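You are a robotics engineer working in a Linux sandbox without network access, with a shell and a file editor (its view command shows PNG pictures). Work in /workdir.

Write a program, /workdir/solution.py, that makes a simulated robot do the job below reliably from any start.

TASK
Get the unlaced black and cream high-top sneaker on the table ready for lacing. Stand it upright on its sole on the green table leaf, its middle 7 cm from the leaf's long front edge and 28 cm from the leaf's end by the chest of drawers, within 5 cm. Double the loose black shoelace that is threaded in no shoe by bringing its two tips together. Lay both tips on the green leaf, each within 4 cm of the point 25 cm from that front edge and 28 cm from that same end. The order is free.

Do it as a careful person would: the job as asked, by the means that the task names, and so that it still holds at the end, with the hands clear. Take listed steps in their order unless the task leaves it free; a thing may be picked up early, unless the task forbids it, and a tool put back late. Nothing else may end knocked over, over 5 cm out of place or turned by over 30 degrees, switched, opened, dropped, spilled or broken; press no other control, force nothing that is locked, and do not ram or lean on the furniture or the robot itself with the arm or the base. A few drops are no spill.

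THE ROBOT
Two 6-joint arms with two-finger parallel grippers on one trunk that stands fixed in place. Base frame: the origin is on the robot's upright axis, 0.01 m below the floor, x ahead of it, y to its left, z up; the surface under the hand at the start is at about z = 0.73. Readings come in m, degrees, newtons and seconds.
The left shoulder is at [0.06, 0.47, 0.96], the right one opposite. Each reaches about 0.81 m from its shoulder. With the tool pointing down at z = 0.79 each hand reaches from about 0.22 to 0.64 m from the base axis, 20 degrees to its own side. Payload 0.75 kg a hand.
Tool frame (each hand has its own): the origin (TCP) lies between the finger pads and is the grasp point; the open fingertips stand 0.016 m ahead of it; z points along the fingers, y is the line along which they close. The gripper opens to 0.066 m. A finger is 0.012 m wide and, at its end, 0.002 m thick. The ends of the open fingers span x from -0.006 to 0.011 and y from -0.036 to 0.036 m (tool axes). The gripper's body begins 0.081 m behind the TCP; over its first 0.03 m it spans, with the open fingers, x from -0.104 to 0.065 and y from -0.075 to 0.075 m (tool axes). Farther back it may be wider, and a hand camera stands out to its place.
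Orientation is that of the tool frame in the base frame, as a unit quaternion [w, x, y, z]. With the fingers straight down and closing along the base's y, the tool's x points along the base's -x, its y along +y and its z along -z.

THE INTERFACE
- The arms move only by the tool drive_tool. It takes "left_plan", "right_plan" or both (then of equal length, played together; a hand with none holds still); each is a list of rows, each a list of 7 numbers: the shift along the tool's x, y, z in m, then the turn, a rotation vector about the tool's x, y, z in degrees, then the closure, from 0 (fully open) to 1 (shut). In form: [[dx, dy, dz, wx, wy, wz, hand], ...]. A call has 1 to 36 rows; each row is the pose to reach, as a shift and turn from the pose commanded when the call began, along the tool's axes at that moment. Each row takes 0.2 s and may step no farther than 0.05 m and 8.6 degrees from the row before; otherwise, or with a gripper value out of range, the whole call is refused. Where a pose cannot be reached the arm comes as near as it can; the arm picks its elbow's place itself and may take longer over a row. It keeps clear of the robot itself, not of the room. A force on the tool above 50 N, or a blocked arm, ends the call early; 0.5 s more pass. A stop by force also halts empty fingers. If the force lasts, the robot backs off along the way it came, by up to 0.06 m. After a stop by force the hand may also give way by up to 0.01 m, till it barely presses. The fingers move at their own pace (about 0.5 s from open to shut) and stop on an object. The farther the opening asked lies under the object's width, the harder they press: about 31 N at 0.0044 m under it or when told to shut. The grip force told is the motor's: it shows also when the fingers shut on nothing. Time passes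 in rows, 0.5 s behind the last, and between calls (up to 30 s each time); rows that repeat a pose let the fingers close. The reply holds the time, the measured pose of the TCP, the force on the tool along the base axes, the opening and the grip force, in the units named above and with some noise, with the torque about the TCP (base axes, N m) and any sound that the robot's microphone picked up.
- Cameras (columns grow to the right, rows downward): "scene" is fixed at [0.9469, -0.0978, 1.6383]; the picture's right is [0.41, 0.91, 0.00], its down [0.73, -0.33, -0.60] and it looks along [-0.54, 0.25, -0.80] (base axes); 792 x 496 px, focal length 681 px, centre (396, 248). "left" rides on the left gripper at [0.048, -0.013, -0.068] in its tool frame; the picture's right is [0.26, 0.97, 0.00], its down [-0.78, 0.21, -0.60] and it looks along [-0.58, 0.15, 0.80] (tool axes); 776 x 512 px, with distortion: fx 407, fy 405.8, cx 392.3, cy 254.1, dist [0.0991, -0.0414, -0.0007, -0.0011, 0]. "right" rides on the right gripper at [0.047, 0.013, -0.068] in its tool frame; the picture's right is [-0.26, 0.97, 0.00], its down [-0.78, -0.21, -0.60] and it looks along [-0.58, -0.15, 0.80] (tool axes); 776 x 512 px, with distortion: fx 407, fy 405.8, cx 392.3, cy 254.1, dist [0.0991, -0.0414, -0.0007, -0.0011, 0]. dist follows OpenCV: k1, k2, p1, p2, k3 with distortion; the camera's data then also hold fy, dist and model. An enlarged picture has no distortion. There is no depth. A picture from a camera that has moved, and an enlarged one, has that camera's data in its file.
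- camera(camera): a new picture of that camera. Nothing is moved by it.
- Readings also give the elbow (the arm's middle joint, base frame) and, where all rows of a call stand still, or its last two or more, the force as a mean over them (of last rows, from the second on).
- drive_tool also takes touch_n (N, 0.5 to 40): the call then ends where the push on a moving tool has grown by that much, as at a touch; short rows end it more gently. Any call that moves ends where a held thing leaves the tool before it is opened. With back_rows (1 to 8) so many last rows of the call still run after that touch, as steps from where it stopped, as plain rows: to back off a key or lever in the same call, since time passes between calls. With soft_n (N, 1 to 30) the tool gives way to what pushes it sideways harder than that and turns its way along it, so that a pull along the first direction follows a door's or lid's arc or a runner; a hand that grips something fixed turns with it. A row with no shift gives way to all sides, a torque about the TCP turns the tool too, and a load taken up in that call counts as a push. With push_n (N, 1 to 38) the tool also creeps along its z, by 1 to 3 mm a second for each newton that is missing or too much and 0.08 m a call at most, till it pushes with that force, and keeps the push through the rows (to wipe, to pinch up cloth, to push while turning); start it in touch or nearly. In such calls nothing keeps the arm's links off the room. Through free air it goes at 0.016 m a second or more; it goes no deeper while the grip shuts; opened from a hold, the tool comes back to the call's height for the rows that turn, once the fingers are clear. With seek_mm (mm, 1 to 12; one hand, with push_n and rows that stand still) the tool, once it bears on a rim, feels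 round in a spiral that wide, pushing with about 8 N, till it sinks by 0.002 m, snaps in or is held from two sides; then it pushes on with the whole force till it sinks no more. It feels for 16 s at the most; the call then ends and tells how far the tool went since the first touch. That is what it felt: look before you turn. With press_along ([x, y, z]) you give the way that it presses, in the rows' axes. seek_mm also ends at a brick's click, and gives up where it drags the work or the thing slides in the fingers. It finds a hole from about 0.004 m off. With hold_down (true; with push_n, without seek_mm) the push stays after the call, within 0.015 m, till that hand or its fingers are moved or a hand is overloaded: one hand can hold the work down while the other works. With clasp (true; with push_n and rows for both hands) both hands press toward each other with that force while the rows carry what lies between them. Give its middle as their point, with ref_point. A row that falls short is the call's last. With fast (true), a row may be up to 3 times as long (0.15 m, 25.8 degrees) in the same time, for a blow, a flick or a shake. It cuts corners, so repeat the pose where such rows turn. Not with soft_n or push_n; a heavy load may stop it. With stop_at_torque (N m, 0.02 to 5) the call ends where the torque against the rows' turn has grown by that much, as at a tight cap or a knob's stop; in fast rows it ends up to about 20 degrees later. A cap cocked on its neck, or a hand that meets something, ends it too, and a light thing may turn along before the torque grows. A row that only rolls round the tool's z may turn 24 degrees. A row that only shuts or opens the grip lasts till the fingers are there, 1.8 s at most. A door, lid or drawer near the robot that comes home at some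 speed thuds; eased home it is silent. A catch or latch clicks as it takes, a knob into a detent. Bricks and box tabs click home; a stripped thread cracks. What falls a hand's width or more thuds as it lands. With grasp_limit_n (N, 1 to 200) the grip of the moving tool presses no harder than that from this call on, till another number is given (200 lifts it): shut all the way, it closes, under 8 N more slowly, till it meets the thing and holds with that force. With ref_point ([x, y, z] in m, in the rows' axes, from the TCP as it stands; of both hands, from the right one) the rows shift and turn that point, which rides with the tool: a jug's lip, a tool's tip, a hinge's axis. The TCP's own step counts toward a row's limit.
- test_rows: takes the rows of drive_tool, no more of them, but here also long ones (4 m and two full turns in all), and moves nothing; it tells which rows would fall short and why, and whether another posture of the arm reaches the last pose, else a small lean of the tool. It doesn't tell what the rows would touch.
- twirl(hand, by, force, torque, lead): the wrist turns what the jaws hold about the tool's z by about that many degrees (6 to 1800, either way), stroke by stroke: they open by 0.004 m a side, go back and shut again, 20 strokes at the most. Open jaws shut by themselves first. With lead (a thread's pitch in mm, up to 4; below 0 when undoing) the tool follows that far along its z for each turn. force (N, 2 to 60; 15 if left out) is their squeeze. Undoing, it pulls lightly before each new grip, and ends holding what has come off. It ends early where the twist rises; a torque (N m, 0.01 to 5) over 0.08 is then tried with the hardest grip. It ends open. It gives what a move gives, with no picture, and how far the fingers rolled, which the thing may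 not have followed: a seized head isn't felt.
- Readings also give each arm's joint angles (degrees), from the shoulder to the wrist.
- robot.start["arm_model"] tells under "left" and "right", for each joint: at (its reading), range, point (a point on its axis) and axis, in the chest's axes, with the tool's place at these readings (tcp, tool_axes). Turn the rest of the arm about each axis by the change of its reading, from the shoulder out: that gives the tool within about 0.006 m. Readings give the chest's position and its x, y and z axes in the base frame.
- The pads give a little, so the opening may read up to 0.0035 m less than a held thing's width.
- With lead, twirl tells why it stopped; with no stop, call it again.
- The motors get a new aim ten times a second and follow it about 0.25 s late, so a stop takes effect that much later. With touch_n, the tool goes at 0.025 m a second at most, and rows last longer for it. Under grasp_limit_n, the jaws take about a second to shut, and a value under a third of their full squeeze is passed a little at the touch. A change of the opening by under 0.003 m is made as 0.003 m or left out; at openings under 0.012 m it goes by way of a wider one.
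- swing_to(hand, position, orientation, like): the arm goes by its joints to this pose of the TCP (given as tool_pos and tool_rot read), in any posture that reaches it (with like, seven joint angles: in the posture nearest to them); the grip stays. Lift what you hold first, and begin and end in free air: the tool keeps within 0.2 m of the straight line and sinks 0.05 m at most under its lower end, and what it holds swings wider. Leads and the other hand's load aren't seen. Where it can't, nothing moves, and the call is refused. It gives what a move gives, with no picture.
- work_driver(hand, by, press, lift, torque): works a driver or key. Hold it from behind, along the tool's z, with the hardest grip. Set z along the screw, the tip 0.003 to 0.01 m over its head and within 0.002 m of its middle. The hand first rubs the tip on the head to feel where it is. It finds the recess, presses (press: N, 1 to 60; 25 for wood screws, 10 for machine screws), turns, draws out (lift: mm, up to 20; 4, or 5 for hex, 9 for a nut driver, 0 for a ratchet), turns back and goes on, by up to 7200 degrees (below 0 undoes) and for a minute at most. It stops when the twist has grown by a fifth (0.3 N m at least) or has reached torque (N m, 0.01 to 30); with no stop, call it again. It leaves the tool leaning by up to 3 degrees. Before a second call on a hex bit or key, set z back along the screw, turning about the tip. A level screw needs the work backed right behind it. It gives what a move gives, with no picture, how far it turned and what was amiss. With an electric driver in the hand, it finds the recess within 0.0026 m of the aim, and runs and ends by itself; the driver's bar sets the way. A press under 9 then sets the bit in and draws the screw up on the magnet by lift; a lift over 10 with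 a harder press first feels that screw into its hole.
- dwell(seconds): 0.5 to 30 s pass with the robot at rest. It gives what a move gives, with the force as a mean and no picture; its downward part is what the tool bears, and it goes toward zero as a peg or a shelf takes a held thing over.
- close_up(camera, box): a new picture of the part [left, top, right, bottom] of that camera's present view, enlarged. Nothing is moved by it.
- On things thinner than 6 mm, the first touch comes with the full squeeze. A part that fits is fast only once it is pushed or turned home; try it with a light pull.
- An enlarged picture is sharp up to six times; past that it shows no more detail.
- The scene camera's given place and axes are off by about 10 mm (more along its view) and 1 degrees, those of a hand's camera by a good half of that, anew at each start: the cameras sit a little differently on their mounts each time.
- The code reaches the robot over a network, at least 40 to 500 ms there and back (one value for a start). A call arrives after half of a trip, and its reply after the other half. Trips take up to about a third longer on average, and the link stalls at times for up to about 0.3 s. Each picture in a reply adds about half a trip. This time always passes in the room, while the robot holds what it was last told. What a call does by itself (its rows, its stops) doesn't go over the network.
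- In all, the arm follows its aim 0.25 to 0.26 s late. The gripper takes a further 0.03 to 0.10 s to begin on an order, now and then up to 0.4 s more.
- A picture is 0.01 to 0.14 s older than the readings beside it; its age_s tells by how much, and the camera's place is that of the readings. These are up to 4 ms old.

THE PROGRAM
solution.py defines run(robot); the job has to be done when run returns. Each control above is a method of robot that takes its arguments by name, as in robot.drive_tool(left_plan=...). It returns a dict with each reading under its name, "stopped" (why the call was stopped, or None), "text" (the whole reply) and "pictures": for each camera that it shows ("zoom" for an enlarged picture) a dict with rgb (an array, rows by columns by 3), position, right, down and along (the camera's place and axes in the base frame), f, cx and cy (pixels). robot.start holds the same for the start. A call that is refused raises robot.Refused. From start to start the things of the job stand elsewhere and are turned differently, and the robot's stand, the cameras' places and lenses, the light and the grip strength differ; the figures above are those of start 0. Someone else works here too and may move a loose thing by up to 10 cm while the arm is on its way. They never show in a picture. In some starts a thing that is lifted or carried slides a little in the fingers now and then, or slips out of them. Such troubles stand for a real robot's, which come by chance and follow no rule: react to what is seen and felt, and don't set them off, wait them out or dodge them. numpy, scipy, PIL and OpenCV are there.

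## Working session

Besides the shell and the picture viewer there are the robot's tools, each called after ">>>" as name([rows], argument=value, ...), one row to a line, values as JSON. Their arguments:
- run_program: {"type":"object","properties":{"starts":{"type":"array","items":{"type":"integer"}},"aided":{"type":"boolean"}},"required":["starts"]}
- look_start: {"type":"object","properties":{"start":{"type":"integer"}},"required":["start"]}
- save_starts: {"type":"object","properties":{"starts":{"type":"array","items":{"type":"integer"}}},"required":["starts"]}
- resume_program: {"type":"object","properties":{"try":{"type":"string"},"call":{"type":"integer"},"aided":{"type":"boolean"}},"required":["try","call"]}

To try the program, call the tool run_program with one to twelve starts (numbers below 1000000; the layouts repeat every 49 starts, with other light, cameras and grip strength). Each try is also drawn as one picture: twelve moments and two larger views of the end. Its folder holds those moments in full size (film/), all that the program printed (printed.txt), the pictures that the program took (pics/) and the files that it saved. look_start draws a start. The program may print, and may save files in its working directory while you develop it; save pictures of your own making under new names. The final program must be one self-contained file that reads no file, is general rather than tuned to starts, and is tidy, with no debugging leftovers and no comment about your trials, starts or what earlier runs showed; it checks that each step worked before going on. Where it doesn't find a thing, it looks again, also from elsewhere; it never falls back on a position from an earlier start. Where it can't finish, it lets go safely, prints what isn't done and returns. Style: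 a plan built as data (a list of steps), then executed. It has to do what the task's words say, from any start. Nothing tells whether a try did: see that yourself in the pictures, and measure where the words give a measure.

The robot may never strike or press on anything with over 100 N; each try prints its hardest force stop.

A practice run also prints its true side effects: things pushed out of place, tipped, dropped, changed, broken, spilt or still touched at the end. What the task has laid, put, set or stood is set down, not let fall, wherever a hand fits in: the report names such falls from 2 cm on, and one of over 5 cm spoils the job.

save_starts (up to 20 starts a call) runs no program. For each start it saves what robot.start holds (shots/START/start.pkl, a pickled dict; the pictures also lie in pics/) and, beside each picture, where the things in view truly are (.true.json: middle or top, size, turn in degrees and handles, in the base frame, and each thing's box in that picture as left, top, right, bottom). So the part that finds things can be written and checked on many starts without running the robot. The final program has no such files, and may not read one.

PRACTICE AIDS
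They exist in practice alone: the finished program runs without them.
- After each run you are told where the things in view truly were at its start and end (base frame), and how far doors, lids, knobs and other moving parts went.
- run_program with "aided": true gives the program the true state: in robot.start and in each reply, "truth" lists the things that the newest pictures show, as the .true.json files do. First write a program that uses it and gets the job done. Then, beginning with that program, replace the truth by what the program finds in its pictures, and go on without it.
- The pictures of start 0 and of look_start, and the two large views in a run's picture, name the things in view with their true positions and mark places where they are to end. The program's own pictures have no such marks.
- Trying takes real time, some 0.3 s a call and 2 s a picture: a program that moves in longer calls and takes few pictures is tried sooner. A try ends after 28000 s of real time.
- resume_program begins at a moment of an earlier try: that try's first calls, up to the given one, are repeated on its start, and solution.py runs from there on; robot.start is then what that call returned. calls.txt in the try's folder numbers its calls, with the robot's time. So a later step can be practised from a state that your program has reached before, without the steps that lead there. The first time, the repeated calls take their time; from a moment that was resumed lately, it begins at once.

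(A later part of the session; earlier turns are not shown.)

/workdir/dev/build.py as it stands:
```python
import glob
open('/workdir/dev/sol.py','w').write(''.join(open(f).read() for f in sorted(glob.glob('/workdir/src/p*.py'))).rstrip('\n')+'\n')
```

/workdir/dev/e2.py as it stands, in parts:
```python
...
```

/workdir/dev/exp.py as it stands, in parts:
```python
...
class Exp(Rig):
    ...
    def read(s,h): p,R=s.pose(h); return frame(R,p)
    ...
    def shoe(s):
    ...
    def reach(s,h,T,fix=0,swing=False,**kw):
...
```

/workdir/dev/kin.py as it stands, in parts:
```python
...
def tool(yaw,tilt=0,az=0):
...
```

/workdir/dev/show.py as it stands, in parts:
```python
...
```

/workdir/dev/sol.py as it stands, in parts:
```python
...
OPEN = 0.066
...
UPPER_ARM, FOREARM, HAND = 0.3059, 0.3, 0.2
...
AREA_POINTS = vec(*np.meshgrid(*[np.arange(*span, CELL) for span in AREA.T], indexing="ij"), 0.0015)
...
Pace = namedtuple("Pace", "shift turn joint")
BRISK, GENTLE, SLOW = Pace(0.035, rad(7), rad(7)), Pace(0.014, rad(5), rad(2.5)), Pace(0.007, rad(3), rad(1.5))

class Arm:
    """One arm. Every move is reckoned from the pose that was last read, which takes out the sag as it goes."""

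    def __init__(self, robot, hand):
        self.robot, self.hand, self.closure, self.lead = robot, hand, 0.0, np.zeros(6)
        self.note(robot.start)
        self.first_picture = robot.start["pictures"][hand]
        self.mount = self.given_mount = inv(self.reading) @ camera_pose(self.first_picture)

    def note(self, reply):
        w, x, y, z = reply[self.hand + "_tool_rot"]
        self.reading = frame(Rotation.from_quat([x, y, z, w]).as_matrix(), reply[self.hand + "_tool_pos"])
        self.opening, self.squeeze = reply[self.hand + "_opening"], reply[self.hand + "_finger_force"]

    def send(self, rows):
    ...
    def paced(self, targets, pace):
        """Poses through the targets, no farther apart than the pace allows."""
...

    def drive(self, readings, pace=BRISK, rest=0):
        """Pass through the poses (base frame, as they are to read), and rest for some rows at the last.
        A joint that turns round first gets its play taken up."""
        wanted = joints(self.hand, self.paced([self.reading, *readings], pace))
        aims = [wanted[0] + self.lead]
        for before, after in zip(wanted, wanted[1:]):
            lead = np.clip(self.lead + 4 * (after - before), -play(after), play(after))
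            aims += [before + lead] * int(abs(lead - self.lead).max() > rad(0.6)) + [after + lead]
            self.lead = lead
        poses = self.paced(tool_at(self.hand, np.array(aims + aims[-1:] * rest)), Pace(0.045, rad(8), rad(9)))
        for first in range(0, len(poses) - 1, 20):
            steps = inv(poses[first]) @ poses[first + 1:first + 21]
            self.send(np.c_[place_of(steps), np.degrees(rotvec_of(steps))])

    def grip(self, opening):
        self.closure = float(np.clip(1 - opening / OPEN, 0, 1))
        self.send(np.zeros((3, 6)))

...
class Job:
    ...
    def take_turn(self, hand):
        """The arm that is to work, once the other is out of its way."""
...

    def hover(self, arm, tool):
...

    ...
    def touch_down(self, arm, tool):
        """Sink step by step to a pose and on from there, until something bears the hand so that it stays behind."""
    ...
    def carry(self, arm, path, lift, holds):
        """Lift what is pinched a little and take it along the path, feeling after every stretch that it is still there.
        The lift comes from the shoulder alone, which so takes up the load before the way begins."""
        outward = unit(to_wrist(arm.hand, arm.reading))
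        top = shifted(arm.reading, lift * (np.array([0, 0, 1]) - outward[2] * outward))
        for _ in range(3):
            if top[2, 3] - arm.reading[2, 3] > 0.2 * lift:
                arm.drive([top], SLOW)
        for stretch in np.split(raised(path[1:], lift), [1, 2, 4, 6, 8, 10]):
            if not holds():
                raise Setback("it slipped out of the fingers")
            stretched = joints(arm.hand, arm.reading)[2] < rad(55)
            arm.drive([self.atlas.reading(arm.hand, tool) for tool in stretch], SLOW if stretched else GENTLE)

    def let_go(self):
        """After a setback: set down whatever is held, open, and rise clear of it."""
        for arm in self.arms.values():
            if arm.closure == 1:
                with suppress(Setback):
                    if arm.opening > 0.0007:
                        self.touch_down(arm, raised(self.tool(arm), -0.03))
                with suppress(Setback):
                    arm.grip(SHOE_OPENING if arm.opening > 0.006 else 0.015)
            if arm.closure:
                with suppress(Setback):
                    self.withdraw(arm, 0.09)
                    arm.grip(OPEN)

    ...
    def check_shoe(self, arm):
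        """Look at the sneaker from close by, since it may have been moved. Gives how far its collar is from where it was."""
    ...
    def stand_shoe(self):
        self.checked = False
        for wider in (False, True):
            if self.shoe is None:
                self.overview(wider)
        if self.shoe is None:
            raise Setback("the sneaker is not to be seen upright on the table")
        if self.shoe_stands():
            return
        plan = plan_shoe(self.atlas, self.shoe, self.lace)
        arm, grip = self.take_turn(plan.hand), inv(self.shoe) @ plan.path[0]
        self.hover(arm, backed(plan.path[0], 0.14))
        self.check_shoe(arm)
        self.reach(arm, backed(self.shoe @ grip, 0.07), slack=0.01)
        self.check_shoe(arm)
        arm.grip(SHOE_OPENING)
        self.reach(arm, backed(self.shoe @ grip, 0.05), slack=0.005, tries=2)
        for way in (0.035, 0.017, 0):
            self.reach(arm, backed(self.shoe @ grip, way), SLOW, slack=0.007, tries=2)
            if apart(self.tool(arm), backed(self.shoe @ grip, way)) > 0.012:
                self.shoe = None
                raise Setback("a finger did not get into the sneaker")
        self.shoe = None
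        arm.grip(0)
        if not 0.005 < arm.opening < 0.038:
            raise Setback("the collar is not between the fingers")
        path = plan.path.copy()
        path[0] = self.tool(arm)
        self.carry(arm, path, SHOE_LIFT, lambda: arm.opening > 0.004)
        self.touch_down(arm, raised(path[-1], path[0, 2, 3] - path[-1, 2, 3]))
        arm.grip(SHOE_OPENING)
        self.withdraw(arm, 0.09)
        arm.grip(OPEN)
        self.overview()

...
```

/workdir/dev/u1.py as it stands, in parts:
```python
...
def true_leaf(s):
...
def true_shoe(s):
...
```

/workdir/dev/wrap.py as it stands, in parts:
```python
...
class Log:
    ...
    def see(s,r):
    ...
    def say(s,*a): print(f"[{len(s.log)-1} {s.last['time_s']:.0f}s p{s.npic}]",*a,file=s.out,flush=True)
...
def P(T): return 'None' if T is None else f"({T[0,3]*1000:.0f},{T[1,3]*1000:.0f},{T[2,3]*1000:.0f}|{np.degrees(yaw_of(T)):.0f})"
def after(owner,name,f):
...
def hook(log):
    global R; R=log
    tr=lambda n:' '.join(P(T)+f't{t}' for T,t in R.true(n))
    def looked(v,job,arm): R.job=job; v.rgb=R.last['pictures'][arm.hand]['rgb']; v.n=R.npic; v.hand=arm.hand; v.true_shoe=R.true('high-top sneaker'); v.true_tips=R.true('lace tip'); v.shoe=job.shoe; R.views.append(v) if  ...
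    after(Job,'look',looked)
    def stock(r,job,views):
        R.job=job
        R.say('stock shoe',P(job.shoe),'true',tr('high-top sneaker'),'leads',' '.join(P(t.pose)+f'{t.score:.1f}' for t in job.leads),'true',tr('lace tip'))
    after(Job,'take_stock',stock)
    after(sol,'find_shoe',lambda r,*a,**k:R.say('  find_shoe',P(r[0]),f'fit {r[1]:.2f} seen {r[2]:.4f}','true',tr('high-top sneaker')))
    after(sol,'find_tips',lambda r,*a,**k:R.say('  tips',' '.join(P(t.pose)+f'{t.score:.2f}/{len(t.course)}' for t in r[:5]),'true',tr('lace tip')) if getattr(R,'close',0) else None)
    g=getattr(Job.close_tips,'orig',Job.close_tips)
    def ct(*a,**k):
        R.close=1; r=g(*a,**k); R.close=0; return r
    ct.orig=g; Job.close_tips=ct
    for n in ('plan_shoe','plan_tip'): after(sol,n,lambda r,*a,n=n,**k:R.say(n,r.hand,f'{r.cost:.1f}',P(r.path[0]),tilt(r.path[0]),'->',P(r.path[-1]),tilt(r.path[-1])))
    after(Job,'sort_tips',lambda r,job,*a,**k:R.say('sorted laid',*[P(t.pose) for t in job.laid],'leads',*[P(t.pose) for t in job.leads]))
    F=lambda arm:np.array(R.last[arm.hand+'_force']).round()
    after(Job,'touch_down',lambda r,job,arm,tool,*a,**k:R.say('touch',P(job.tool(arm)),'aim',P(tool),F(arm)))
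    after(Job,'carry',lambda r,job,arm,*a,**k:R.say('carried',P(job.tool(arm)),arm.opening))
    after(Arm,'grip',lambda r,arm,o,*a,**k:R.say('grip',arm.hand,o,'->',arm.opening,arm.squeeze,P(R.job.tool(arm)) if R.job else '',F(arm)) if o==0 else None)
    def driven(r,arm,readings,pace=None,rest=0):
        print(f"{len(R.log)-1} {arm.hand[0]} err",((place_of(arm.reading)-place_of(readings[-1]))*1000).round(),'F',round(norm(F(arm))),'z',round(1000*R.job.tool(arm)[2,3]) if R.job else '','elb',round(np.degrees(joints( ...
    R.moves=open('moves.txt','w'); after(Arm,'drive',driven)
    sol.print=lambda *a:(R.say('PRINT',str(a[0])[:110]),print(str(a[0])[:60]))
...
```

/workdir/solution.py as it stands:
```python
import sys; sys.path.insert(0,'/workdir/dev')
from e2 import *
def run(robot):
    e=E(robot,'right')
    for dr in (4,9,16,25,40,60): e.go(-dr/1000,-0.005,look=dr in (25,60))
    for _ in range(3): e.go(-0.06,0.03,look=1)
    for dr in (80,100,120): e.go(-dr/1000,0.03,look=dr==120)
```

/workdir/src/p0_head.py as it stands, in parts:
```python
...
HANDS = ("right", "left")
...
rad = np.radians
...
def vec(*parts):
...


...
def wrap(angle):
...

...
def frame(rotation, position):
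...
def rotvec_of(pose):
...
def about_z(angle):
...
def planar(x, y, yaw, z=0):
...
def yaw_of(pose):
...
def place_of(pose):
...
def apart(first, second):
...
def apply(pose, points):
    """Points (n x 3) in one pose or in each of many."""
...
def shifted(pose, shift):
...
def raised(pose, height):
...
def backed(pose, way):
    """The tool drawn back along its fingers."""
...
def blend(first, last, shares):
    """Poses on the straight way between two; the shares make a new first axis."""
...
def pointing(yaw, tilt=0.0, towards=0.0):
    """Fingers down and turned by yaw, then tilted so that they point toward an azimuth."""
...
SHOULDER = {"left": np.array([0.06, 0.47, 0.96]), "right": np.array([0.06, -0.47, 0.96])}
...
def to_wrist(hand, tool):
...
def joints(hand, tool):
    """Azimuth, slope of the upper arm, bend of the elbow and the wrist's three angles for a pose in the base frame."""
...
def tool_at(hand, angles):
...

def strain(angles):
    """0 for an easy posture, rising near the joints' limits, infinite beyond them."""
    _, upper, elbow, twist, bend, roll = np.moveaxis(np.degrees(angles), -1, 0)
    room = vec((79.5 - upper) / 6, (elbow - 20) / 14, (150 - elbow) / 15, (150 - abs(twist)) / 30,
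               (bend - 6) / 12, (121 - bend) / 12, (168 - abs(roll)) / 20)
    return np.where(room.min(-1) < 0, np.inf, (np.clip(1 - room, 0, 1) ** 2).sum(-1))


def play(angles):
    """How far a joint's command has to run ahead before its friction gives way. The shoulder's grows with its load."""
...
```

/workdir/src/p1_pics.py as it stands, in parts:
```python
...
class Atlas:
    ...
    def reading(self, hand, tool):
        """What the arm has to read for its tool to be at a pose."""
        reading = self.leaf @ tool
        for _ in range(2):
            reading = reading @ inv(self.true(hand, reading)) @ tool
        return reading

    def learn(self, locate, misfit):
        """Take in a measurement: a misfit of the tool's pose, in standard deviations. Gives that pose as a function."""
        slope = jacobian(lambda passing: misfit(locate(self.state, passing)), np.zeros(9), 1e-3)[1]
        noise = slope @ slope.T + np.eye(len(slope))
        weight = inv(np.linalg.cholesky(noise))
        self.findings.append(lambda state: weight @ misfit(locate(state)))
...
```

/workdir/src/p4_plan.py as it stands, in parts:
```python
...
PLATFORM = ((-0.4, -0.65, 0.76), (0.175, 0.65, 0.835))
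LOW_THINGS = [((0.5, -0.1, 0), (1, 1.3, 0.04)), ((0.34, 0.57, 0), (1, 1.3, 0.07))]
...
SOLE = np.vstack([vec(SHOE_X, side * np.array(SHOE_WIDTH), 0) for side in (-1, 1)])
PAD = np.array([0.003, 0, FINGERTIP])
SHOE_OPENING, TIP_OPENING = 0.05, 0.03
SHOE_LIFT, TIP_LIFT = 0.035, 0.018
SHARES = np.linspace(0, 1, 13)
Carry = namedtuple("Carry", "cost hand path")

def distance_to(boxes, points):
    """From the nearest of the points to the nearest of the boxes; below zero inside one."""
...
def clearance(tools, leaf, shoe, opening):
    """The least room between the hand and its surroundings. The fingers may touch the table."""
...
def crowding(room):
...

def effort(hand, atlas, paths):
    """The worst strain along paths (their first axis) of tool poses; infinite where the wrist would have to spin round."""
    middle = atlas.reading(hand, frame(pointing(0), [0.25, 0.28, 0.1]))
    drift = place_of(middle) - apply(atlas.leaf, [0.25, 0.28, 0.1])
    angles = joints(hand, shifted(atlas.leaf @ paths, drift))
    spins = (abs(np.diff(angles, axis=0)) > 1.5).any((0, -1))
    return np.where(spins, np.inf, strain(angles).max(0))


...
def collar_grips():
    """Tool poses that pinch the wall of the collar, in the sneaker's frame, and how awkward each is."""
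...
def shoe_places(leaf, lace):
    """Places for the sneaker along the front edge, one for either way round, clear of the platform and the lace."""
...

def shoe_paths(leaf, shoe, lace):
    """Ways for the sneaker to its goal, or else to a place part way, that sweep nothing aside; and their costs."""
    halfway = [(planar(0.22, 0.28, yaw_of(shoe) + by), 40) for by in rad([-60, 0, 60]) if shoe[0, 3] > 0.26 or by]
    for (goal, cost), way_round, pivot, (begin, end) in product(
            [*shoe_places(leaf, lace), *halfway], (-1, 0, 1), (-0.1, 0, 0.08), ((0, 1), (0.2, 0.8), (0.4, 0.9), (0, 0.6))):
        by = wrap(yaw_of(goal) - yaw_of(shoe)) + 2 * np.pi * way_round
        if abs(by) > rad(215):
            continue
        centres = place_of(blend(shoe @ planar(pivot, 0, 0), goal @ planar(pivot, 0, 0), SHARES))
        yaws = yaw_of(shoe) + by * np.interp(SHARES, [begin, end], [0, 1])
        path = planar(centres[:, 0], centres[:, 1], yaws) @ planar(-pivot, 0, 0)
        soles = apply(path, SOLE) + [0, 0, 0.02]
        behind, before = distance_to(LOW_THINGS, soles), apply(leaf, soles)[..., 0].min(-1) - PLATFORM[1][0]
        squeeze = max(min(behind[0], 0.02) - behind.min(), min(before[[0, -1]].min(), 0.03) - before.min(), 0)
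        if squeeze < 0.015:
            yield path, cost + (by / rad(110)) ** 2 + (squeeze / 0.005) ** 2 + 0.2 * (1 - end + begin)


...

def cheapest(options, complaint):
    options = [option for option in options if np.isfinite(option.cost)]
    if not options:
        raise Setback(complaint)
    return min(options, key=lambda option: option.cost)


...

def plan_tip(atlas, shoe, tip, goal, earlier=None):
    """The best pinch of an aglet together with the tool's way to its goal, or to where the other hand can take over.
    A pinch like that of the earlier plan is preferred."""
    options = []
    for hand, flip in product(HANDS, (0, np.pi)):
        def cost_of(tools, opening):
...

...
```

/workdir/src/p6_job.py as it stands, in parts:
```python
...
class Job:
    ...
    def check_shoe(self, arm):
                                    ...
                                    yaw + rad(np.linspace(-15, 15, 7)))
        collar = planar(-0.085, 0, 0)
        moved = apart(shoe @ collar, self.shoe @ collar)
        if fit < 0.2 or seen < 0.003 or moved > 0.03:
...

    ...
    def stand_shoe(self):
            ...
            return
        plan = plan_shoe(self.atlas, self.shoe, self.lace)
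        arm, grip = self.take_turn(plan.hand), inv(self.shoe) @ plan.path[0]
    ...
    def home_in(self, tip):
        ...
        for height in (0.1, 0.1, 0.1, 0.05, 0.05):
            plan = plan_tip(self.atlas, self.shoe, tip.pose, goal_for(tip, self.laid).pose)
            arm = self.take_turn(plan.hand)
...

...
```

```bash
cd /workdir/dev; cp -r ../src src_v2; python3 - <<'E'
import re
def sub(f,a,b):
    p='/workdir/src/'+f; s=open(p).read(); assert s.count(a)==1,(f,a,s.count(a)); open(p,'w').write(s.replace(a,b))
sub('p0_head.py','''def strain(angles):
    """0 for an easy posture, rising near the joints' limits, infinite beyond them."""
    _, upper, elbow, twist, bend, roll = np.moveaxis(np.degrees(angles), -1, 0)
    room = vec((79.5 - upper) / 6, (elbow - 20) / 14,''','''def swung(tool, shoulder, by):
    """The pose turned about the upright axis through a shoulder."""
    pivot = planar(*shoulder[:2], 0)
    return pivot @ planar(0, 0, by) @ inv(pivot) @ tool


def strain(angles, least_bend):
    """0 for an easy posture, rising near the joints' limits, infinite beyond them."""
    _, upper, elbow, twist, bend, roll = np.moveaxis(np.degrees(angles), -1, 0)
    room = vec((79.5 - upper) / 6, (elbow - least_bend) / 14,''')
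sub('p4_plan.py','''def effort(hand, atlas, paths):
    """The worst strain along paths (their first axis) of tool poses; infinite where the wrist would have to spin round."""
    middle = atlas.reading(hand, frame(pointing(0), [0.25, 0.28, 0.1]))
    drift = place_of(middle) - apply(atlas.leaf, [0.25, 0.28, 0.1])
    angles = joints(hand, shifted(atlas.leaf @ paths, drift))
    spins = (abs(np.diff(angles, axis=0)) > 1.5).any((0, -1))
    return np.where(spins, np.inf, strain(angles).max(0))
''','''def effort(hand, leaf, paths, least_bend=FREE_BEND):
    """The worst strain along paths (their first axis) of tool poses; infinite where the wrist would have to spin round."""
    angles = joints(hand, leaf @ paths)
    spins = (abs(np.diff(angles, axis=0)) > 1.5).any((0, -1))
    return np.where(spins, np.inf, 4 * strain(angles, least_bend).max(0))
''')
sub('p4_plan.py','''SHOE_LIFT, TIP_LIFT = 0.035, 0.018
''','''SHOE_LIFT, TIP_LIFT = 0.03, 0.018
# The elbow's least bend (degrees). With the sneaker in a straighter arm, friction in shoulder and elbow reads as an overload.
FREE_BEND, LADEN_BEND = 20, 48
''')
sub('p4_plan.py','''Carry = namedtuple("Carry", "cost hand path")''','''Carry = namedtuple("Carry", "cost hand path swing", defaults=[0])''')
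p='/workdir/src/p4_plan.py'; s=open(p).read()
a=s.index('def shoe_paths'); b=s.index('def cheapest')
s=s[:a]+'''def straight_ways(leaf, shoe, lace):
    """Ways for the sneaker to its goal, or else to a place part way, and their costs."""
    halfway = [(planar(0.22, 0.28, yaw_of(shoe) + by), 40) for by in rad([-60, 0, 60]) if shoe[0, 3] > 0.26 or by]
    for (goal, cost), way_round, pivot, (begin, end) in product(
            [*shoe_places(leaf, lace), *halfway], (-1, 0, 1), (-0.1, 0, 0.08), ((0, 1), (0.2, 0.8), (0.4, 0.9), (0, 0.6))):
        by = wrap(yaw_of(goal) - yaw_of(shoe)) + 2 * np.pi * way_round
        if abs(by) < rad(215):
            centres = place_of(blend(shoe @ planar(pivot, 0, 0), goal @ planar(pivot, 0, 0), SHARES))
            yaws = yaw_of(shoe) + by * np.interp(SHARES, [begin, end], [0, 1])
            path = planar(centres[:, 0], centres[:, 1], yaws) @ planar(-pivot, 0, 0)
            yield path, cost + (by / rad(110)) ** 2 + 0.2 * (1 - end + begin), 0


def swings(leaf, shoe, hand):
    """Ways round one shoulder that bring a far sneaker nearer to the other; their costs and angles."""
    own, other = apply(inv(leaf), [SHOULDER[hand], SHOULDER[hand] * [1, -1, 1]])
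    for by in rad(np.arange(8, 33, 4)) * np.sign(other[1] - own[1]):
        path = swung(shoe, own, by * SHARES)
        far = norm((place_of(path[-1] @ COLLAR) - other)[:2])
        yield path, 16 + (max(far - 0.53, 0) / 0.03) ** 2 + (by / rad(25)) ** 2 + (max(0.16 - path[-1, 0, 3], 0) / 0.01) ** 2, by


def squeeze(leaf, path):
    """The cost of the sneaker's coming near the things behind the leaf or the platform on its way."""
    soles = apply(path, SOLE) + [0, 0, 0.02]
    behind, before = distance_to(LOW_THINGS, soles), apply(leaf, soles)[..., 0].min(-1) - PLATFORM[1][0]
    lack = max(min(behind[0], 0.02) - behind.min(), min(before[[0, -1]].min(), 0.03) - before.min(), -before[-1], 0)
    return (lack / 0.005) ** 2 if lack < 0.015 else np.inf


def plan_shoe(leaf, shoe, lace):
    """The best pinch of the collar together with the tool's way from there to where the sneaker is set down."""
    grips, awkward = collar_grips()
    straight, options = list(straight_ways(leaf, shoe, lace)), []
    for hand in HANDS:
        pinches = shoe @ grips
        approach = awkward + effort(hand, leaf, np.array([pinches, backed(pinches, 0.055)]))
        for ways, bend in ((straight, LADEN_BEND), (swings(leaf, shoe, hand), FREE_BEND)):
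            first = approach + effort(hand, leaf, pinches[None], bend)
            chosen = [i for i in np.argsort(first)[:200] if np.isfinite(first[i])]
            for path, cost, swing in ways if chosen else []:
                cost += squeeze(leaf, path)
                if np.isfinite(cost):
                    tools = path[:, None] @ grips[chosen]
                    carried = tools if swing else np.concatenate([raised(tools, SHOE_LIFT), tools[-1:]])
                    costs = cost + approach[chosen] + effort(hand, leaf, carried, bend)
                    options += [Carry(costs[i], hand, tools[:, i], swing) for i in np.argsort(costs)[:4]]
    options = [option._replace(cost=option.cost + crowding(clearance(option.path, leaf, None, SHOE_OPENING).min()))
               for option in sorted(options, key=lambda option: option.cost)[:100]]
    return cheapest(options, "the sneaker is out of reach")


'''+s[b:]
s=s.replace('def plan_tip(atlas,','def plan_tip(leaf,').replace('atlas.leaf','leaf').replace('effort(hand, atlas,','effort(hand, leaf,')
s=s.replace('PAD = np.array','COLLAR = planar(-0.083, 0, 0)\nPAD = np.array')
open(p,'w').write(s)
p='/workdir/src/p6_job.py'; s=open(p).read()
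s=s.replace('plan_tip(self.atlas,','plan_tip(self.atlas.leaf,').replace('plan_shoe(self.atlas,','plan_shoe(self.atlas.leaf,')
s=s.replace('''        collar = planar(-0.085, 0, 0)
        moved = apart(shoe @ collar, self.shoe @ collar)''','''        moved = apart(shoe @ COLLAR, self.shoe @ COLLAR)''')
open(p,'w').write(s)
E
python3 build.py; cat > u4.py <<'E'
from u1 import *
from multiprocessing import Pool
np.set_printoptions(precision=2,suppress=True,linewidth=200)
lace=np.zeros(AREA_POINTS.shape[:2],np.float32)
def tilt(T): return round(np.degrees(np.arccos(min(1,-T[2,2]))))
def one(s):
    L=true_leaf(s); Sh=true_shoe(s); Sh[2,3]=0; t=time.time(); out=f'{s}'; G0,aw=collar_grips()
    for k in range(3):
        try:
            p=plan_shoe(L,Sh,lace); G=inv(Sh)@p.path[0]; E=p.path[-1]@inv(G); e=np.degrees(joints(p.hand,L@p.path)[:,2]); i=abs(G0-G).sum((1,2)).argmin()
            out+=f" | {p.hand[0]} {p.cost:.0f} aw{aw[i]:.0f} g{G[0,3]*1000:.0f},{G[1,3]*1000:.0f},{G[2,3]*1000:.0f} t{tilt(G)} e{e[0]:.0f}/{e.min():.0f} {'SW' if p.swing else ''}>{E[0,3]:.2f},{E[1,3]:.2f},{np.degrees(yaw_of(E)):.0f} by{np.degrees(np.unwrap(yaw_of(p.path@inv(G)))[-1]-yaw_of(Sh)):.0f}"
        except Setback as e: out+=f' {e}'; break
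        Sh=E
        if E[0,3]<0.112: break
    return out+f' {time.time()-t:.0f}s'
if __name__=='__main__':
    for o in Pool(4).map(one,[int(a) for a in sys.argv[1:]] or range(49)): print(o)
E
nproc; OMP_NUM_THREADS=1 python3 u4.py
```

```text
2
0 | l 1 aw0 g-127,-3,119 t5 e69/69 >0.07,0.28,-90 by-78 1s
1 | r 18 aw14 g-109,25,133 t48 e50/50 >0.07,0.28,90 by-85 1s
2 | r 5 aw4 g-98,34,124 t30 e59/59 >0.08,0.28,-90 by87 1s
3 | r 1 aw0 g-127,-3,119 t5 e79/79 >0.09,0.28,90 by2 1s
4 | r 1 aw1 g-126,7,119 t13 e62/62 >0.07,0.28,90 by-7 1s
5 | l 16 aw13 g-111,-24,127 t43 e52/52 >0.08,0.28,90 by-97 1s
6 | r 17 aw9 g-112,-26,127 t42 e49/49 >0.10,0.28,-86 by9 1s
7 | r 28 aw10 g-88,-31,133 t42 e28/28 SW>0.20,0.30,-92 by20 | l 0 aw0 g-127,-3,119 t5 e66/66 >0.07,0.28,-90 by2 1s
8 | r 2 aw2 g-124,-13,119 t19 e61/61 >0.07,0.28,90 by5 1s
9 | l 9 aw8 g-79,-36,125 t48 e57/57 >0.07,0.28,-90 by-33 2s
10 | l 10 aw7 g-111,30,125 t36 e52/52 >0.08,0.28,-90 by9 1s
11 | r 39 aw17 g-89,30,134 t49 e24/24 SW>0.19,0.35,-160 by16 | l 1 aw0 g-94,-33,119 t8 e61/61 >0.07,0.28,-90 by70 2s
12 | l 8 aw6 g-124,-8,121 t30 e53/53 >0.07,0.28,-90 by38 1s
13 | r 1 aw1 g-120,-19,119 t13 e59/59 >0.07,0.28,90 by31 1s
14 | l 1 aw1 g-120,-19,119 t13 e63/63 >0.07,0.28,-90 by-75 1s
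15 | r 2 aw1 g-126,7,119 t13 e58/58 >0.07,0.28,90 by2 1s
16 | l 5 aw5 g-127,-15,124 t30 e59/59 >0.07,0.28,90 by64 1s
17 | l 26 aw8 g-86,33,123 t42 e30/30 SW>0.16,0.26,62 by-24 | r 0 aw0 g-127,-3,119 t5 e65/65 >0.07,0.28,90 by28 2s
18 | r 10 aw7 g-127,-17,125 t36 e52/52 >0.07,0.28,90 by-35 1s
19 | l 29 aw12 g-108,25,133 t42 e30/30 SW>0.23,0.15,73 by-16 | r 0 aw0 g-127,3,119 t5 e64/64 >0.07,0.28,90 by17 2s
20 | l 24 aw7 g-85,-35,123 t42 e32/32 SW>0.20,0.20,126 by-16 | r 1 aw0 g-121,18,119 t8 e60/60 >0.07,0.28,90 by-36 2s
21 | l 2 aw1 g-127,2,119 t13 e62/62 >0.09,0.28,-86 by-2 1s
22 | r 12 aw9 g-126,-18,127 t42 e52/52 >0.07,0.28,90 by-15 1s
23 | r 8 aw7 g-81,35,123 t42 e56/56 >0.07,0.28,90 by37 2s
24 | r 2 aw2 g-127,-5,119 t19 e60/60 >0.07,0.28,90 by-0 1s
25 | r 3 aw3 g-127,-7,120 t24 e61/61 >0.07,0.28,90 by-15 1s
26 | r 12 aw6 g-114,-22,122 t36 e53/53 >0.09,0.28,86 by173 2s
27 | l 4 aw3 g-117,23,120 t24 e56/56 >0.07,0.28,-90 by-19 1s
28 | r 9 aw7 g-127,-17,125 t36 e54/54 >0.08,0.28,90 by-13 1s
29 | r 24 aw19 g-113,-24,139 t54 e49/49 >0.07,0.28,90 by9 1s
30 | r 18 aw15 g-82,33,138 t48 e50/50 >0.07,0.28,-90 by59 1s
31 | r 1 aw1 g-125,11,119 t13 e63/63 >0.07,0.28,90 by90 1s
32 | l 5 aw4 g-125,-1,120 t24 e57/57 >0.07,0.28,-90 by28 1s
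33 | l 6 aw4 g-106,-30,121 t30 e55/55 >0.07,0.28,-90 by-58 1s
34 | r 0 aw0 g-127,3,119 t5 e84/84 >0.07,0.28,90 by40 1s
35 | l 7 aw6 g-124,-8,121 t30 e54/54 >0.07,0.28,-90 by37 1s
36 | r 30 aw12 g-89,33,133 t48 e29/29 SW>0.18,0.35,-133 by16 | l 0 aw0 g-127,5,120 t8 e65/65 >0.07,0.28,-90 by43 2s
37 | r 6 aw4 g-92,-31,121 t30 e56/56 >0.07,0.28,-90 by-2 1s
38 | r 3 aw3 g-121,-21,122 t24 e62/62 >0.07,0.28,90 by4 1s
39 | l 3 aw2 g-124,13,119 t19 e57/57 >0.07,0.28,-90 by-19 1s
40 | r 3 aw3 g-127,-7,120 t24 e60/60 >0.07,0.28,90 by-1 1s
41 | r 9 aw7 g-120,-24,125 t36 e55/55 >0.09,0.28,86 by-7 1s
42 | r 5 aw4 g-84,32,121 t30 e60/60 >0.07,0.28,90 by21 1s
43 | l 2 aw1 g-127,2,119 t13 e61/61 >0.09,0.28,-90 by-2 1s
44 | r 1 aw1 g-127,-2,119 t13 e64/64 >0.07,0.28,90 by3 1s
45 | r 3 aw1 g-125,-11,119 t13 e58/58 >0.10,0.28,86 by5 1s
46 | l 3 aw3 g-127,13,122 t24 e59/59 >0.07,0.28,-90 by15 1s
47 | r 3 aw2 g-127,-5,119 t19 e56/56 >0.09,0.28,94 by-5 1s
48 | r 17 aw13 g-100,29,133 t48 e53/53 >0.07,0.28,90 by-84 1s
```

```bash
cd /workdir/dev; cat > ed.py <<'E'
import glob
def path(f): return glob.glob(f'/workdir/src/{f}*.py')[0]
def sub(f,a,b):
    p=path(f); s=open(p).read(); assert s.count(a)==1,(f,a,s.count(a)); open(p,'w').write(s.replace(a,b))
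def between(f,a,b,new):
    p=path(f); s=open(p).read(); assert s.count(a)==1,(f,a,s.count(a)); i=s.index(a); j=s.index(b,i+len(a)); open(p,'w').write(s[:i]+new+s[j:])
E
python3 - <<'E'
from ed import *
sub('p5','''

class Arm:''','''SHOULDER_SPRING = 155  # N m a radian
SHOE_WEIGHT = 5


class Arm:''')
sub('p5','''        self.opening, self.squeeze = reply[self.hand + "_opening"], reply[self.hand + "_finger_force"]
''','''        self.opening, self.force = reply[self.hand + "_opening"], np.array(reply[self.hand + "_force"])
''')
sub('p5','''        poses = self.paced(tool_at(self.hand, np.array(aims + aims[-1:] * rest)), Pace(0.045, rad(8), rad(9)))
        for first in range(0, len(poses) - 1, 20):
            steps = inv(poses[first]) @ poses[first + 1:first + 21]
            self.send(np.c_[place_of(steps), np.degrees(rotvec_of(steps))])
''','''        self.command(tool_at(self.hand, np.array(aims + aims[-1:] * rest)), Pace(0.045, rad(8), rad(9)))

    def flex(self, height, weight):
        """Bring the hand to a height by the elbow alone. The shoulder stays where it is and is set to bear the weight."""
        for _ in range(3):
            angles, wrist = joints(self.hand, self.reading), to_wrist(self.hand, self.reading)
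            unborne = np.cross(wrist, self.force + [0, 0, weight]) @ about_z(angles[0])[:, 1]
            eased = angles + self.lead + [0, unborne / SHOULDER_SPRING, 0, 0, 0, 0]
            bend = (self.reading[2, 3] - height) / (FOREARM * np.sin(angles[1] + angles[2]))
            first, level, last = tool_at(self.hand, np.array([angles + self.lead, eased, eased + [0, 0, bend, 0, 0, 0]]))
            self.lead = eased - angles
            self.command([first, shifted(level, to_wrist(self.hand, last) - to_wrist(self.hand, level))], SLOW._replace(joint=rad(1)))
            self.lead = np.clip(self.lead, -play(angles), play(angles))
            if abs(self.reading[2, 3] - height) < 0.004:
                break
''')
sub('p5','''    def drive(self, readings''','''    def command(self, aims, pace):
        """Move the command through the poses, of which the first is where it stands."""
        poses = self.paced(aims, pace)
        for first in range(0, len(poses) - 1, 20):
            steps = inv(poses[first]) @ poses[first + 1:first + 21]
            self.send(np.c_[place_of(steps), np.degrees(rotvec_of(steps))])

    def drive(self, readings''')
sub('p5','''        self.closure = float(np.clip(1 - opening / OPEN, 0, 1))
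''','''        self.closure, self.grip_height = float(np.clip(1 - opening / OPEN, 0, 1)), self.reading[2, 3]
''')
sub('p5','''        self.robot, self.hand, self.closure, self.lead = robot, hand, 0.0, np.zeros(6)
''','''        self.robot, self.hand = robot, hand
        self.closure, self.grip_height, self.lead = 0.0, None, np.zeros(6)
''')
sub('p6','''self.touch_down(arm, raised(self.tool(arm), -0.03))''','''self.touch_down(arm, raised(self.tool(arm), arm.grip_height - arm.reading[2, 3]))''')
sub('p6','''            stretched = joints(arm.hand, arm.reading)[2] < rad(55)''','''            stretched = joints(arm.hand, arm.reading)[2] < rad(62)''')
sub('p6','''    def let_go(self):''','''    def swing(self, arm, by):
        """Lift the sneaker, take it round the shoulder and set it down, with the arm stretched out all the while."""
        arm.flex(arm.grip_height + SHOE_LIFT, SHOE_WEIGHT)
        arm.drive(swung(arm.reading, SHOULDER[arm.hand], by * SHARES[1:]), GENTLE)
        arm.flex(arm.grip_height - 0.003, 0)

    def let_go(self):''')
between('p6','''        plan = plan_shoe(''','''        arm.grip(SHOE_OPENING)
        self.reach(''','''        for _ in range(2):
            plan = plan_shoe(self.atlas.leaf, self.shoe, self.lace)
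            arm, grip = self.take_turn(plan.hand), inv(self.shoe) @ plan.path[0]
            self.hover(arm, backed(plan.path[0], 0.14))
            if self.check_shoe(arm) < 0.015:
                break
        self.reach(arm, backed(self.shoe @ grip, 0.07), slack=0.01)
        self.check_shoe(arm)
''')
between('p6','''        path = plan.path.copy()''','''        arm.grip(SHOE_OPENING)
        self.withdraw''','''        if plan.swing:
            self.swing(arm, plan.swing)
        else:
            pinch = self.tool(arm)
            self.carry(arm, plan.path, SHOE_LIFT, lambda: arm.opening > 0.004)
            self.touch_down(arm, raised(plan.path[-1], pinch[2, 3] - plan.path[-1, 2, 3]))
''')
s=open('wrap.py').read()
s=s.replace("arm.opening,arm.squeeze,","arm.opening,")
s=s.replace("    def driven(","""    def peek(tag,arm):
        if arm.opening>0.006 and R.things: R.r.camera and R.see(R.r.camera(camera='scene')); R.say('   peek',tag,tr('high-top sneaker'),f'o{arm.opening*1000:.1f}')
    def gripped(r,arm,o,*a,**k):
        if o==0: R.say('grip',arm.hand,arm.opening,P(R.job.tool(arm)),F(arm)); peek('pinch',arm)
    after(Arm,'grip',gripped)
    after(Job,'carry',lambda r,job,arm,*a,**k:(R.say('carried',P(job.tool(arm)),arm.opening),peek('carried',arm)))
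    after(Arm,'flex',lambda r,arm,h,w:(R.say('flex',f'{1000*(arm.reading[2,3]-h):.0f}',F(arm),np.degrees(joints(arm.hand,arm.reading)[2]).round()),peek('flex',arm)))
    def driven(""")
open('wrap.py','w').write(s)
E
python3 build.py; printf "import sys; sys.path.insert(0,'/workdir/dev')\nfrom wrap import run\n" > ../solution.py; cp ../solution.py stub.py
```

```text
(no output)
```

>>> run_program(starts=[1,11,28,20], aided=true)

```text
start 1: the program ran to its end; ended at 343 s after 133 calls; force stops 0; side effects: none; picture: runs/020_start1/film.png
truly, at the start (base frame, m): high-top sneaker middle [0.56, -0.091, 0.792], turned 172.0 degrees; table front leaf top [0.407, 0.32, 0.717], turned -93.0 degrees; lace tip middle [0.468, 0.153, 0.718], turned -178.0 degrees; lace tip middle [0.43, -0.234, 0.718], turned 157.0 degrees; left-foot high-top tongue middle [0.556, -0.091, 0.805], turned to -0.6 degrees (shut -14.0, open 5.0); shoelace middle [0.694, 0.045, 0.718]; brass wire brush middle [0.691, 0.308, 0.721], turned 5.0 degrees; brass wire brush middle [0.689, 0.326, 0.73], turned 8.0 degrees; steel wire brush middle [0.692, 0.342, 0.721], turned 7.0 degrees; scrubbing brush middle [0.69, 0.369, 0.734], turned 6.0 degrees
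truly, at the end (base frame, m): high-top sneaker middle [0.568, -0.11, 0.792], turned -177.0 degrees; table front leaf top [0.407, 0.32, 0.717], turned -93.0 degrees; lace tip middle [0.468, 0.153, 0.718], turned -178.0 degrees; lace tip middle [0.435, -0.231, 0.718], turned 148.0 degrees
truly, parts that move: left-foot high-top tongue turns from -14 (shut) to 5 (open) degrees: -0.6 at the start, -0.8 to -0.6 on the way, -0.8 at the end
stand the sneaker at its place: a finger did not get into th
stand the sneaker at its place: the sneaker is not where it 
stand the sneaker at its place: the sneaker is not where it 
stand the sneaker at its place: the sneaker is not where it 
stand the sneaker at its place: the sneaker is not where it 
stand the sneaker at its place: the sneaker is not where it 
stand the sneaker at its place: the sneaker is not where it 
stand the sneaker at its place: the sneaker is not where it 
Not done: stand the sneaker at its place; lay one lace tip a

start 11: the program ran to its end; ended at 314 s after 167 calls; force stops 0; side effects: none; picture: runs/020_start11/film.png
truly, at the start (base frame, m): high-top sneaker middle [0.555, -0.014, 0.797], turned -172.0 degrees; table front leaf top [0.349, 0.353, 0.722], turned -86.0 degrees; lace tip middle [0.485, 0.228, 0.723], turned 128.0 degrees; lace tip middle [0.521, -0.118, 0.723], turned 173.0 degrees; left-foot high-top tongue middle [0.552, -0.014, 0.81], turned to -0.6 degrees (shut -14.0, open 5.0); brass wire brush middle [0.627, 0.391, 0.735], turned 14.0 degrees; brass wire brush middle [0.632, 0.373, 0.726], turned 12.0 degrees; tin lid middle [0.775, 0.001, 0.727], turned -86.0 degrees; shoelace middle [0.705, 0.134, 0.723]; scrubbing brush middle [0.624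, 0.434, 0.739], turned 13.0 degrees; steel wire brush middle [0.629, 0.408, 0.726], turned 13.0 degrees
truly, at the end (base frame, m): high-top sneaker middle [0.306, 0.037, 0.797], turned -77.0 degrees; table front leaf top [0.349, 0.353, 0.722], turned -86.0 degrees; lace tip middle [0.464, 0.05, 0.723], turned -176.0 degrees; lace tip middle [0.469, 0.034, 0.723], turned 167.0 degrees
truly, parts that move: left-foot high-top tongue turns from -14 (shut) to 5 (open) degrees: -0.6 at the start, -3.5 to -0.6 on the way, -3.4 at the end; small spray bottle trigger turns from 0 (shut) to 20 (open) degrees: -0 at the start, -0 to -0 on the way, -0 at the end
Done.

start 28: the program ran to its end; ended at 375 s after 145 calls; force stops 0; side effects: none; picture: runs/020_start28/film.png
truly, at the start (base frame, m): high-top sneaker middle [0.561, -0.023, 0.796], turned 108.0 degrees; table front leaf top [0.294, 0.339, 0.72], turned -85.0 degrees; lace tip middle [0.406, 0.227, 0.722], turned -43.0 degrees; lace tip middle [0.497, -0.179, 0.722], turned 11.0 degrees; left-foot high-top tongue middle [0.559, -0.019, 0.809], turned to -0.6 degrees (shut -14.0, open 5.0); shoelace middle [0.63, 0.147, 0.729]; tin lid middle [0.729, -0.002, 0.726], turned -85.0 degrees; tin lid middle [0.766, -0.136, 0.735], turned -105.0 degrees; shoe wax tin middle [0.766, -0.136, 0.729], turned -105.0 degrees
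truly, at the end (base frame, m): high-top sneaker middle [0.562, -0.028, 0.796], turned 109.0 degrees; table front leaf top [0.294, 0.339, 0.72], turned -85.0 degrees; lace tip middle [0.406, 0.227, 0.722], turned -43.0 degrees; lace tip middle [0.497, -0.179, 0.722], turned 7.0 degrees
truly, parts that move: left-foot high-top tongue turns from -14 (shut) to 5 (open) degrees: -0.6 at the start, -0.9 to -0.6 on the way, -0.9 at the end; small spray bottle trigger turns from 0 (shut) to 20 (open) degrees: -0 at the start, -0 to -0 on the way, -0 at the end
stand the sneaker at its place: the sneaker is not where it 
stand the sneaker at its place: the sneaker is not where it 
stand the sneaker at its place: the sneaker is not where it 
stand the sneaker at its place: the collar is not between th
stand the sneaker at its place: the sneaker is not where it 
stand the sneaker at its place: the sneaker is not where it 
stand the sneaker at its place: the sneaker is not where it 
stand the sneaker at its place: the sneaker is not where it 
Not done: stand the sneaker at its place; lay one lace tip a

start 20: the program ran to its end; ended at 441 s after 196 calls; force stops 3, the hardest at 50 N; side effects: none; picture: runs/020_start20/film.png
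truly, at the start (base frame, m): high-top sneaker middle [0.542, 0.073, 0.794], turned 145.0 degrees; table front leaf top [0.34, 0.346, 0.718], turned -87.0 degrees; lace tip middle [0.397, 0.194, 0.72], turned 111.0 degrees; lace tip middle [0.394, -0.203, 0.72], turned 82.0 degrees; left-foot high-top tongue middle [0.539, 0.075, 0.807], turned to -0.6 degrees (shut -14.0, open 5.0); shoelace middle [0.621, 0.079, 0.72]; brass wire brush middle [0.62, 0.378, 0.732], turned 13.0 degrees; brass wire brush middle [0.624, 0.36, 0.723], turned 11.0 degrees; steel wire brush middle [0.621, 0.394, 0.723], turned 12.0 degrees; scrubbing brush middle [0.617, 0.42, 0.736], turned 12.0 degrees
truly, at the end (base frame, m): high-top sneaker middle [0.545, 0.072, 0.794], turned 146.0 degrees; table front leaf top [0.34, 0.346, 0.718], turned -87.0 degrees; lace tip middle [0.394, -0.203, 0.72], turned 82.0 degrees
truly, parts that move: left-foot high-top tongue turns from -14 (shut) to 5 (open) degrees: -0.6 at the start, -1.4 to 0.4 on the way, -0.1 at the end
stand the sneaker at its place: the left hand was stopped: s
stand the sneaker at its place: a finger did not get into th
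stand the sneaker at its place: the left hand was stopped: s
stand the sneaker at its place: a finger did not get into th
stand the sneaker at its place: the left hand was stopped: s
stand the sneaker at its place: a finger did not get into th
stand the sneaker at its place: a finger did not get into th
stand the sneaker at its place: a finger did not get into th
Not done: stand the sneaker at its place; lay one lace tip a
```

```bash
cd /workdir/runs; for s in 1 28; do grep -v stock 020_start$s/diag.txt | head -9 | cut -c1-150; done; grep -v -e stock -e tip 020_start11/diag.txt | head -32 | cut -c1-150;  grep -v stock 020_start20/diag.txt | head -20 | cut -c1-170; cat ../dev/v1.py
```

```text
[14 31s p4]   find_shoe (325,192,0|174) fit 0.40 seen 0.0578 true (324,195,75|175)t0
[14 31s p4] plan_shoe right 17.0 (431,155,133|14) 48 -> (49,171,133|-70) 48
[18 49s p5]   find_shoe (328,201,0|180) fit 0.50 seen 0.0151 true (324,195,75|175)t0
[18 49s p5] plan_shoe right 27.2 (424,170,123|-3) 42 -> (261,348,123|17) 42
[20 53s p6]   find_shoe (327,198,0|177) fit 0.55 seen 0.0145 true (324,195,75|175)t0
[22 56s p7]   find_shoe (336,199,0|-179) fit 0.59 seen 0.0113 true (324,195,75|175)t0
[28 66s p7] PRINT stand the sneaker at its place: a finger did not get into the sneaker
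[42 98s p11]   find_shoe (334,172,0|-177) fit 0.41 seen 0.0562 true (333,177,75|-174)t0
[42 98s p11] plan_shoe right 20.6 (428,146,138|171) 49 -> (105,373,138|-102) 49
[14 29s p4]   find_shoe (386,210,0|104) fit 0.44 seen 0.0622 true (384,214,76|103)t0
[14 29s p4] plan_shoe right 8.5 (433,91,125|-162) 36 -> (99,153,125|-176) 36
[17 42s p5]   find_shoe (389,212,0|121) fit 0.73 seen 0.0055 true (384,214,76|103)t0
[17 42s p5] plan_shoe right 15.2 (471,114,129|-144) 48 -> (102,154,129|-174) 48
[19 45s p6]   find_shoe (425,233,0|123) fit 0.47 seen 0.0057 true (384,214,76|103)t0
[19 45s p6] PRINT stand the sneaker at its place: the sneaker is not where it was
[29 68s p10]   find_shoe (387,211,0|104) fit 0.44 seen 0.0626 true (384,214,76|103)t0
[29 68s p10] plan_shoe right 8.5 (433,92,125|-162) 36 -> (99,153,125|-176) 36
[33 85s p11]   find_shoe (387,212,0|122) fit 0.75 seen 0.0050 true (384,214,76|103)t0
[14 28s p4]   find_shoe (335,218,0|-178) fit 0.41 seen 0.0588 true (330,217,75|-176)t0
[14 28s p4] plan_shoe right 42.1 (426,192,134|-9) 49 -> (293,347,134|7) 49
[20 53s p5]   find_shoe (341,218,0|-173) fit 0.39 seen 0.0146 true (330,217,75|-176)t0
[22 56s p6]   find_shoe (342,219,0|-172) fit 0.49 seen 0.0108 true (330,217,75|-176)t0
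[28 67s p6] grip right 0.0214 (433,198,133|-3) [16. 16.  3.]
[28 67s p6]    peek pinch (338,232,76|175)t1 o21.4
[30 70s p6] flex 1 [10.  9. -5.] 5.0
[30 70s p6]    peek flex (355,243,94|170)t12 o19.9
[36 87s p6] flex 5 [ -7. -16.   2.] 16.0
[36 87s p6]    peek flex (204,396,91|-174)t25 o18.1
[51 122s p10]   find_shoe (215,409,0|156) fit 0.34 seen 0.0587 true (212,403,75|155)t0
[51 122s p10] plan_shoe left 2.1 (295,409,119|-13) 13 -> (41,354,119|100) 13
[55 140s p11]   find_shoe (212,406,0|154) fit 0.54 seen 0.0121 true (212,403,75|155)t0
[57 142s p12]   find_shoe (211,403,0|153) fit 0.58 seen 0.0100 true (212,403,75|155)t0
[63 150s p12] grip left 0.0124 (293,400,117|-17) [-10.   8.   6.]
[63 150s p12]    peek pinch (215,398,75|153)t0 o12.4
[72 164s p12] carried (41,355,152|100) 0.011
[72 164s p12]    peek carried (82,291,97|-82)t9 o11.0
[78 170s p12] touch (41,354,119|101) aim (41,354,117|100) [-4. 10. 18.]
[91 196s p16]   find_shoe (83,287,0|-80) fit 0.48 seen 0.0483 true (85,285,75|-81)t0
[101 215s p17] touch (294,116,16|169) aim (293,115,17|169) [ 3.  3. 12.]
[102 217s p17] grip right 0.0019 (294,116,16|169) [-15. -12.  13.]
[111 229s p17] carried (252,262,31|159) 0.0019
[115 234s p17] touch (254,263,14|160) aim (252,261,14|160) [13. 11.  4.]
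[119 240s p18] sorted laid (250,273,0|160) leads (278,463,0|124)
[131 264s p19] touch (283,463,15|127) aim (281,464,16|127) [-6.  4. 16.]
[132 265s p19] grip left 0.002 (279,457,15|127) [-9.  0. 18.]
[141 278s p19] carried (248,295,34|-164) 0.0019
[146 282s p19] touch (252,292,16|-164) aim (250,295,16|-164) [-17.  19.  12.]
[150 288s p20] sorted laid (250,275,0|161) (246,293,0|-177) leads
[160 306s p24]   find_shoe (83,287,0|-81) fit 0.46 seen 0.0482 true (85,285,75|-81)t0
[161 314s p24] PRINT Done.
[14 31s p4]   find_shoe (345,317,0|144) fit 0.44 seen 0.0574 true (337,314,76|142)t0
[14 31s p4] plan_shoe left 24.1 (435,296,123|-29) 42 -> (252,132,123|-49) 42
[18 49s p5]   find_shoe (339,306,0|140) fit 0.57 seen 0.0138 true (337,314,76|142)t0
[18 49s p5] plan_shoe left 24.7 (427,279,123|-33) 42 -> (280,146,123|-49) 42
[20 52s p6]   find_shoe (339,308,0|140) fit 0.57 seen 0.0137 true (337,314,76|142)t0
[22 54s p7]   find_shoe (346,300,0|144) fit 0.63 seen 0.0110 true (337,314,76|142)t0
[29 67s p7] drive SETBACK the left hand was stopped: stopped in row 4 (left hand): the force on 
[29 67s p7] PRINT stand the sneaker at its place: the left hand was stopped: stopped in row 4 (left hand): the force on the tool
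[31 71s p7] plan_shoe left 26.1 (435,276,123|-22) 42 -> (288,141,123|-38) 42
[33 73s p8]   find_shoe (338,304,0|142) fit 0.57 seen 0.0143 true (335,312,76|143)t0
[35 76s p9]   find_shoe (343,298,0|142) fit 0.61 seen 0.0116 true (335,312,76|143)t0
[41 86s p9] PRINT stand the sneaker at its place: a finger did not get into the sneaker
[56 121s p13]   find_shoe (347,318,0|144) fit 0.45 seen 0.0584 true (338,315,76|141)t0
[56 121s p13] plan_shoe left 24.1 (436,296,123|-29) 42 -> (253,132,123|-49) 42
[61 142s p14]   find_shoe (342,309,0|140) fit 0.56 seen 0.0139 true (338,315,76|141)t0
[61 142s p14] plan_shoe left 25.1 (430,281,123|-33) 42 -> (284,147,123|-49) 42
[63 145s p15]   find_shoe (341,310,0|140) fit 0.57 seen 0.0139 true (338,315,76|141)t0
[65 147s p16]   find_shoe (348,303,0|144) fit 0.64 seen 0.0108 true (338,315,76|141)t0
[71 158s p16] drive SETBACK the left hand was stopped: stopped in row 4 (left hand): the force on 
[71 158s p16] PRINT stand the sneaker at its place: the left hand was stopped: stopped in row 4 (left hand): the force on the tool
import sys,pickle,cv2,numpy as np
from wrap import unpack
from show import tile
run=sys.argv[1]; cols=int(sys.argv[2]); sc=float(sys.argv[3]); want=[int(a) for a in sys.argv[4:]]
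log=pickle.load(open(f'/workdir/runs/{run}/log.pkl','rb')); n=0; ims=[]
for i,(name,kw,r) in enumerate(log):
    if name=='camera':
        n+=1
        if n in want or not want:
            im=unpack(r)['pictures'][kw['camera']]['rgb'][:,:,::-1].copy(); cv2.putText(im,f"p{n} c{i} {kw['camera']}",(5,25),0,0.8,(0,255,255),2); ims.append(im)
tile(ims,cols,'/workdir/dev/out/a.png',sc)
```

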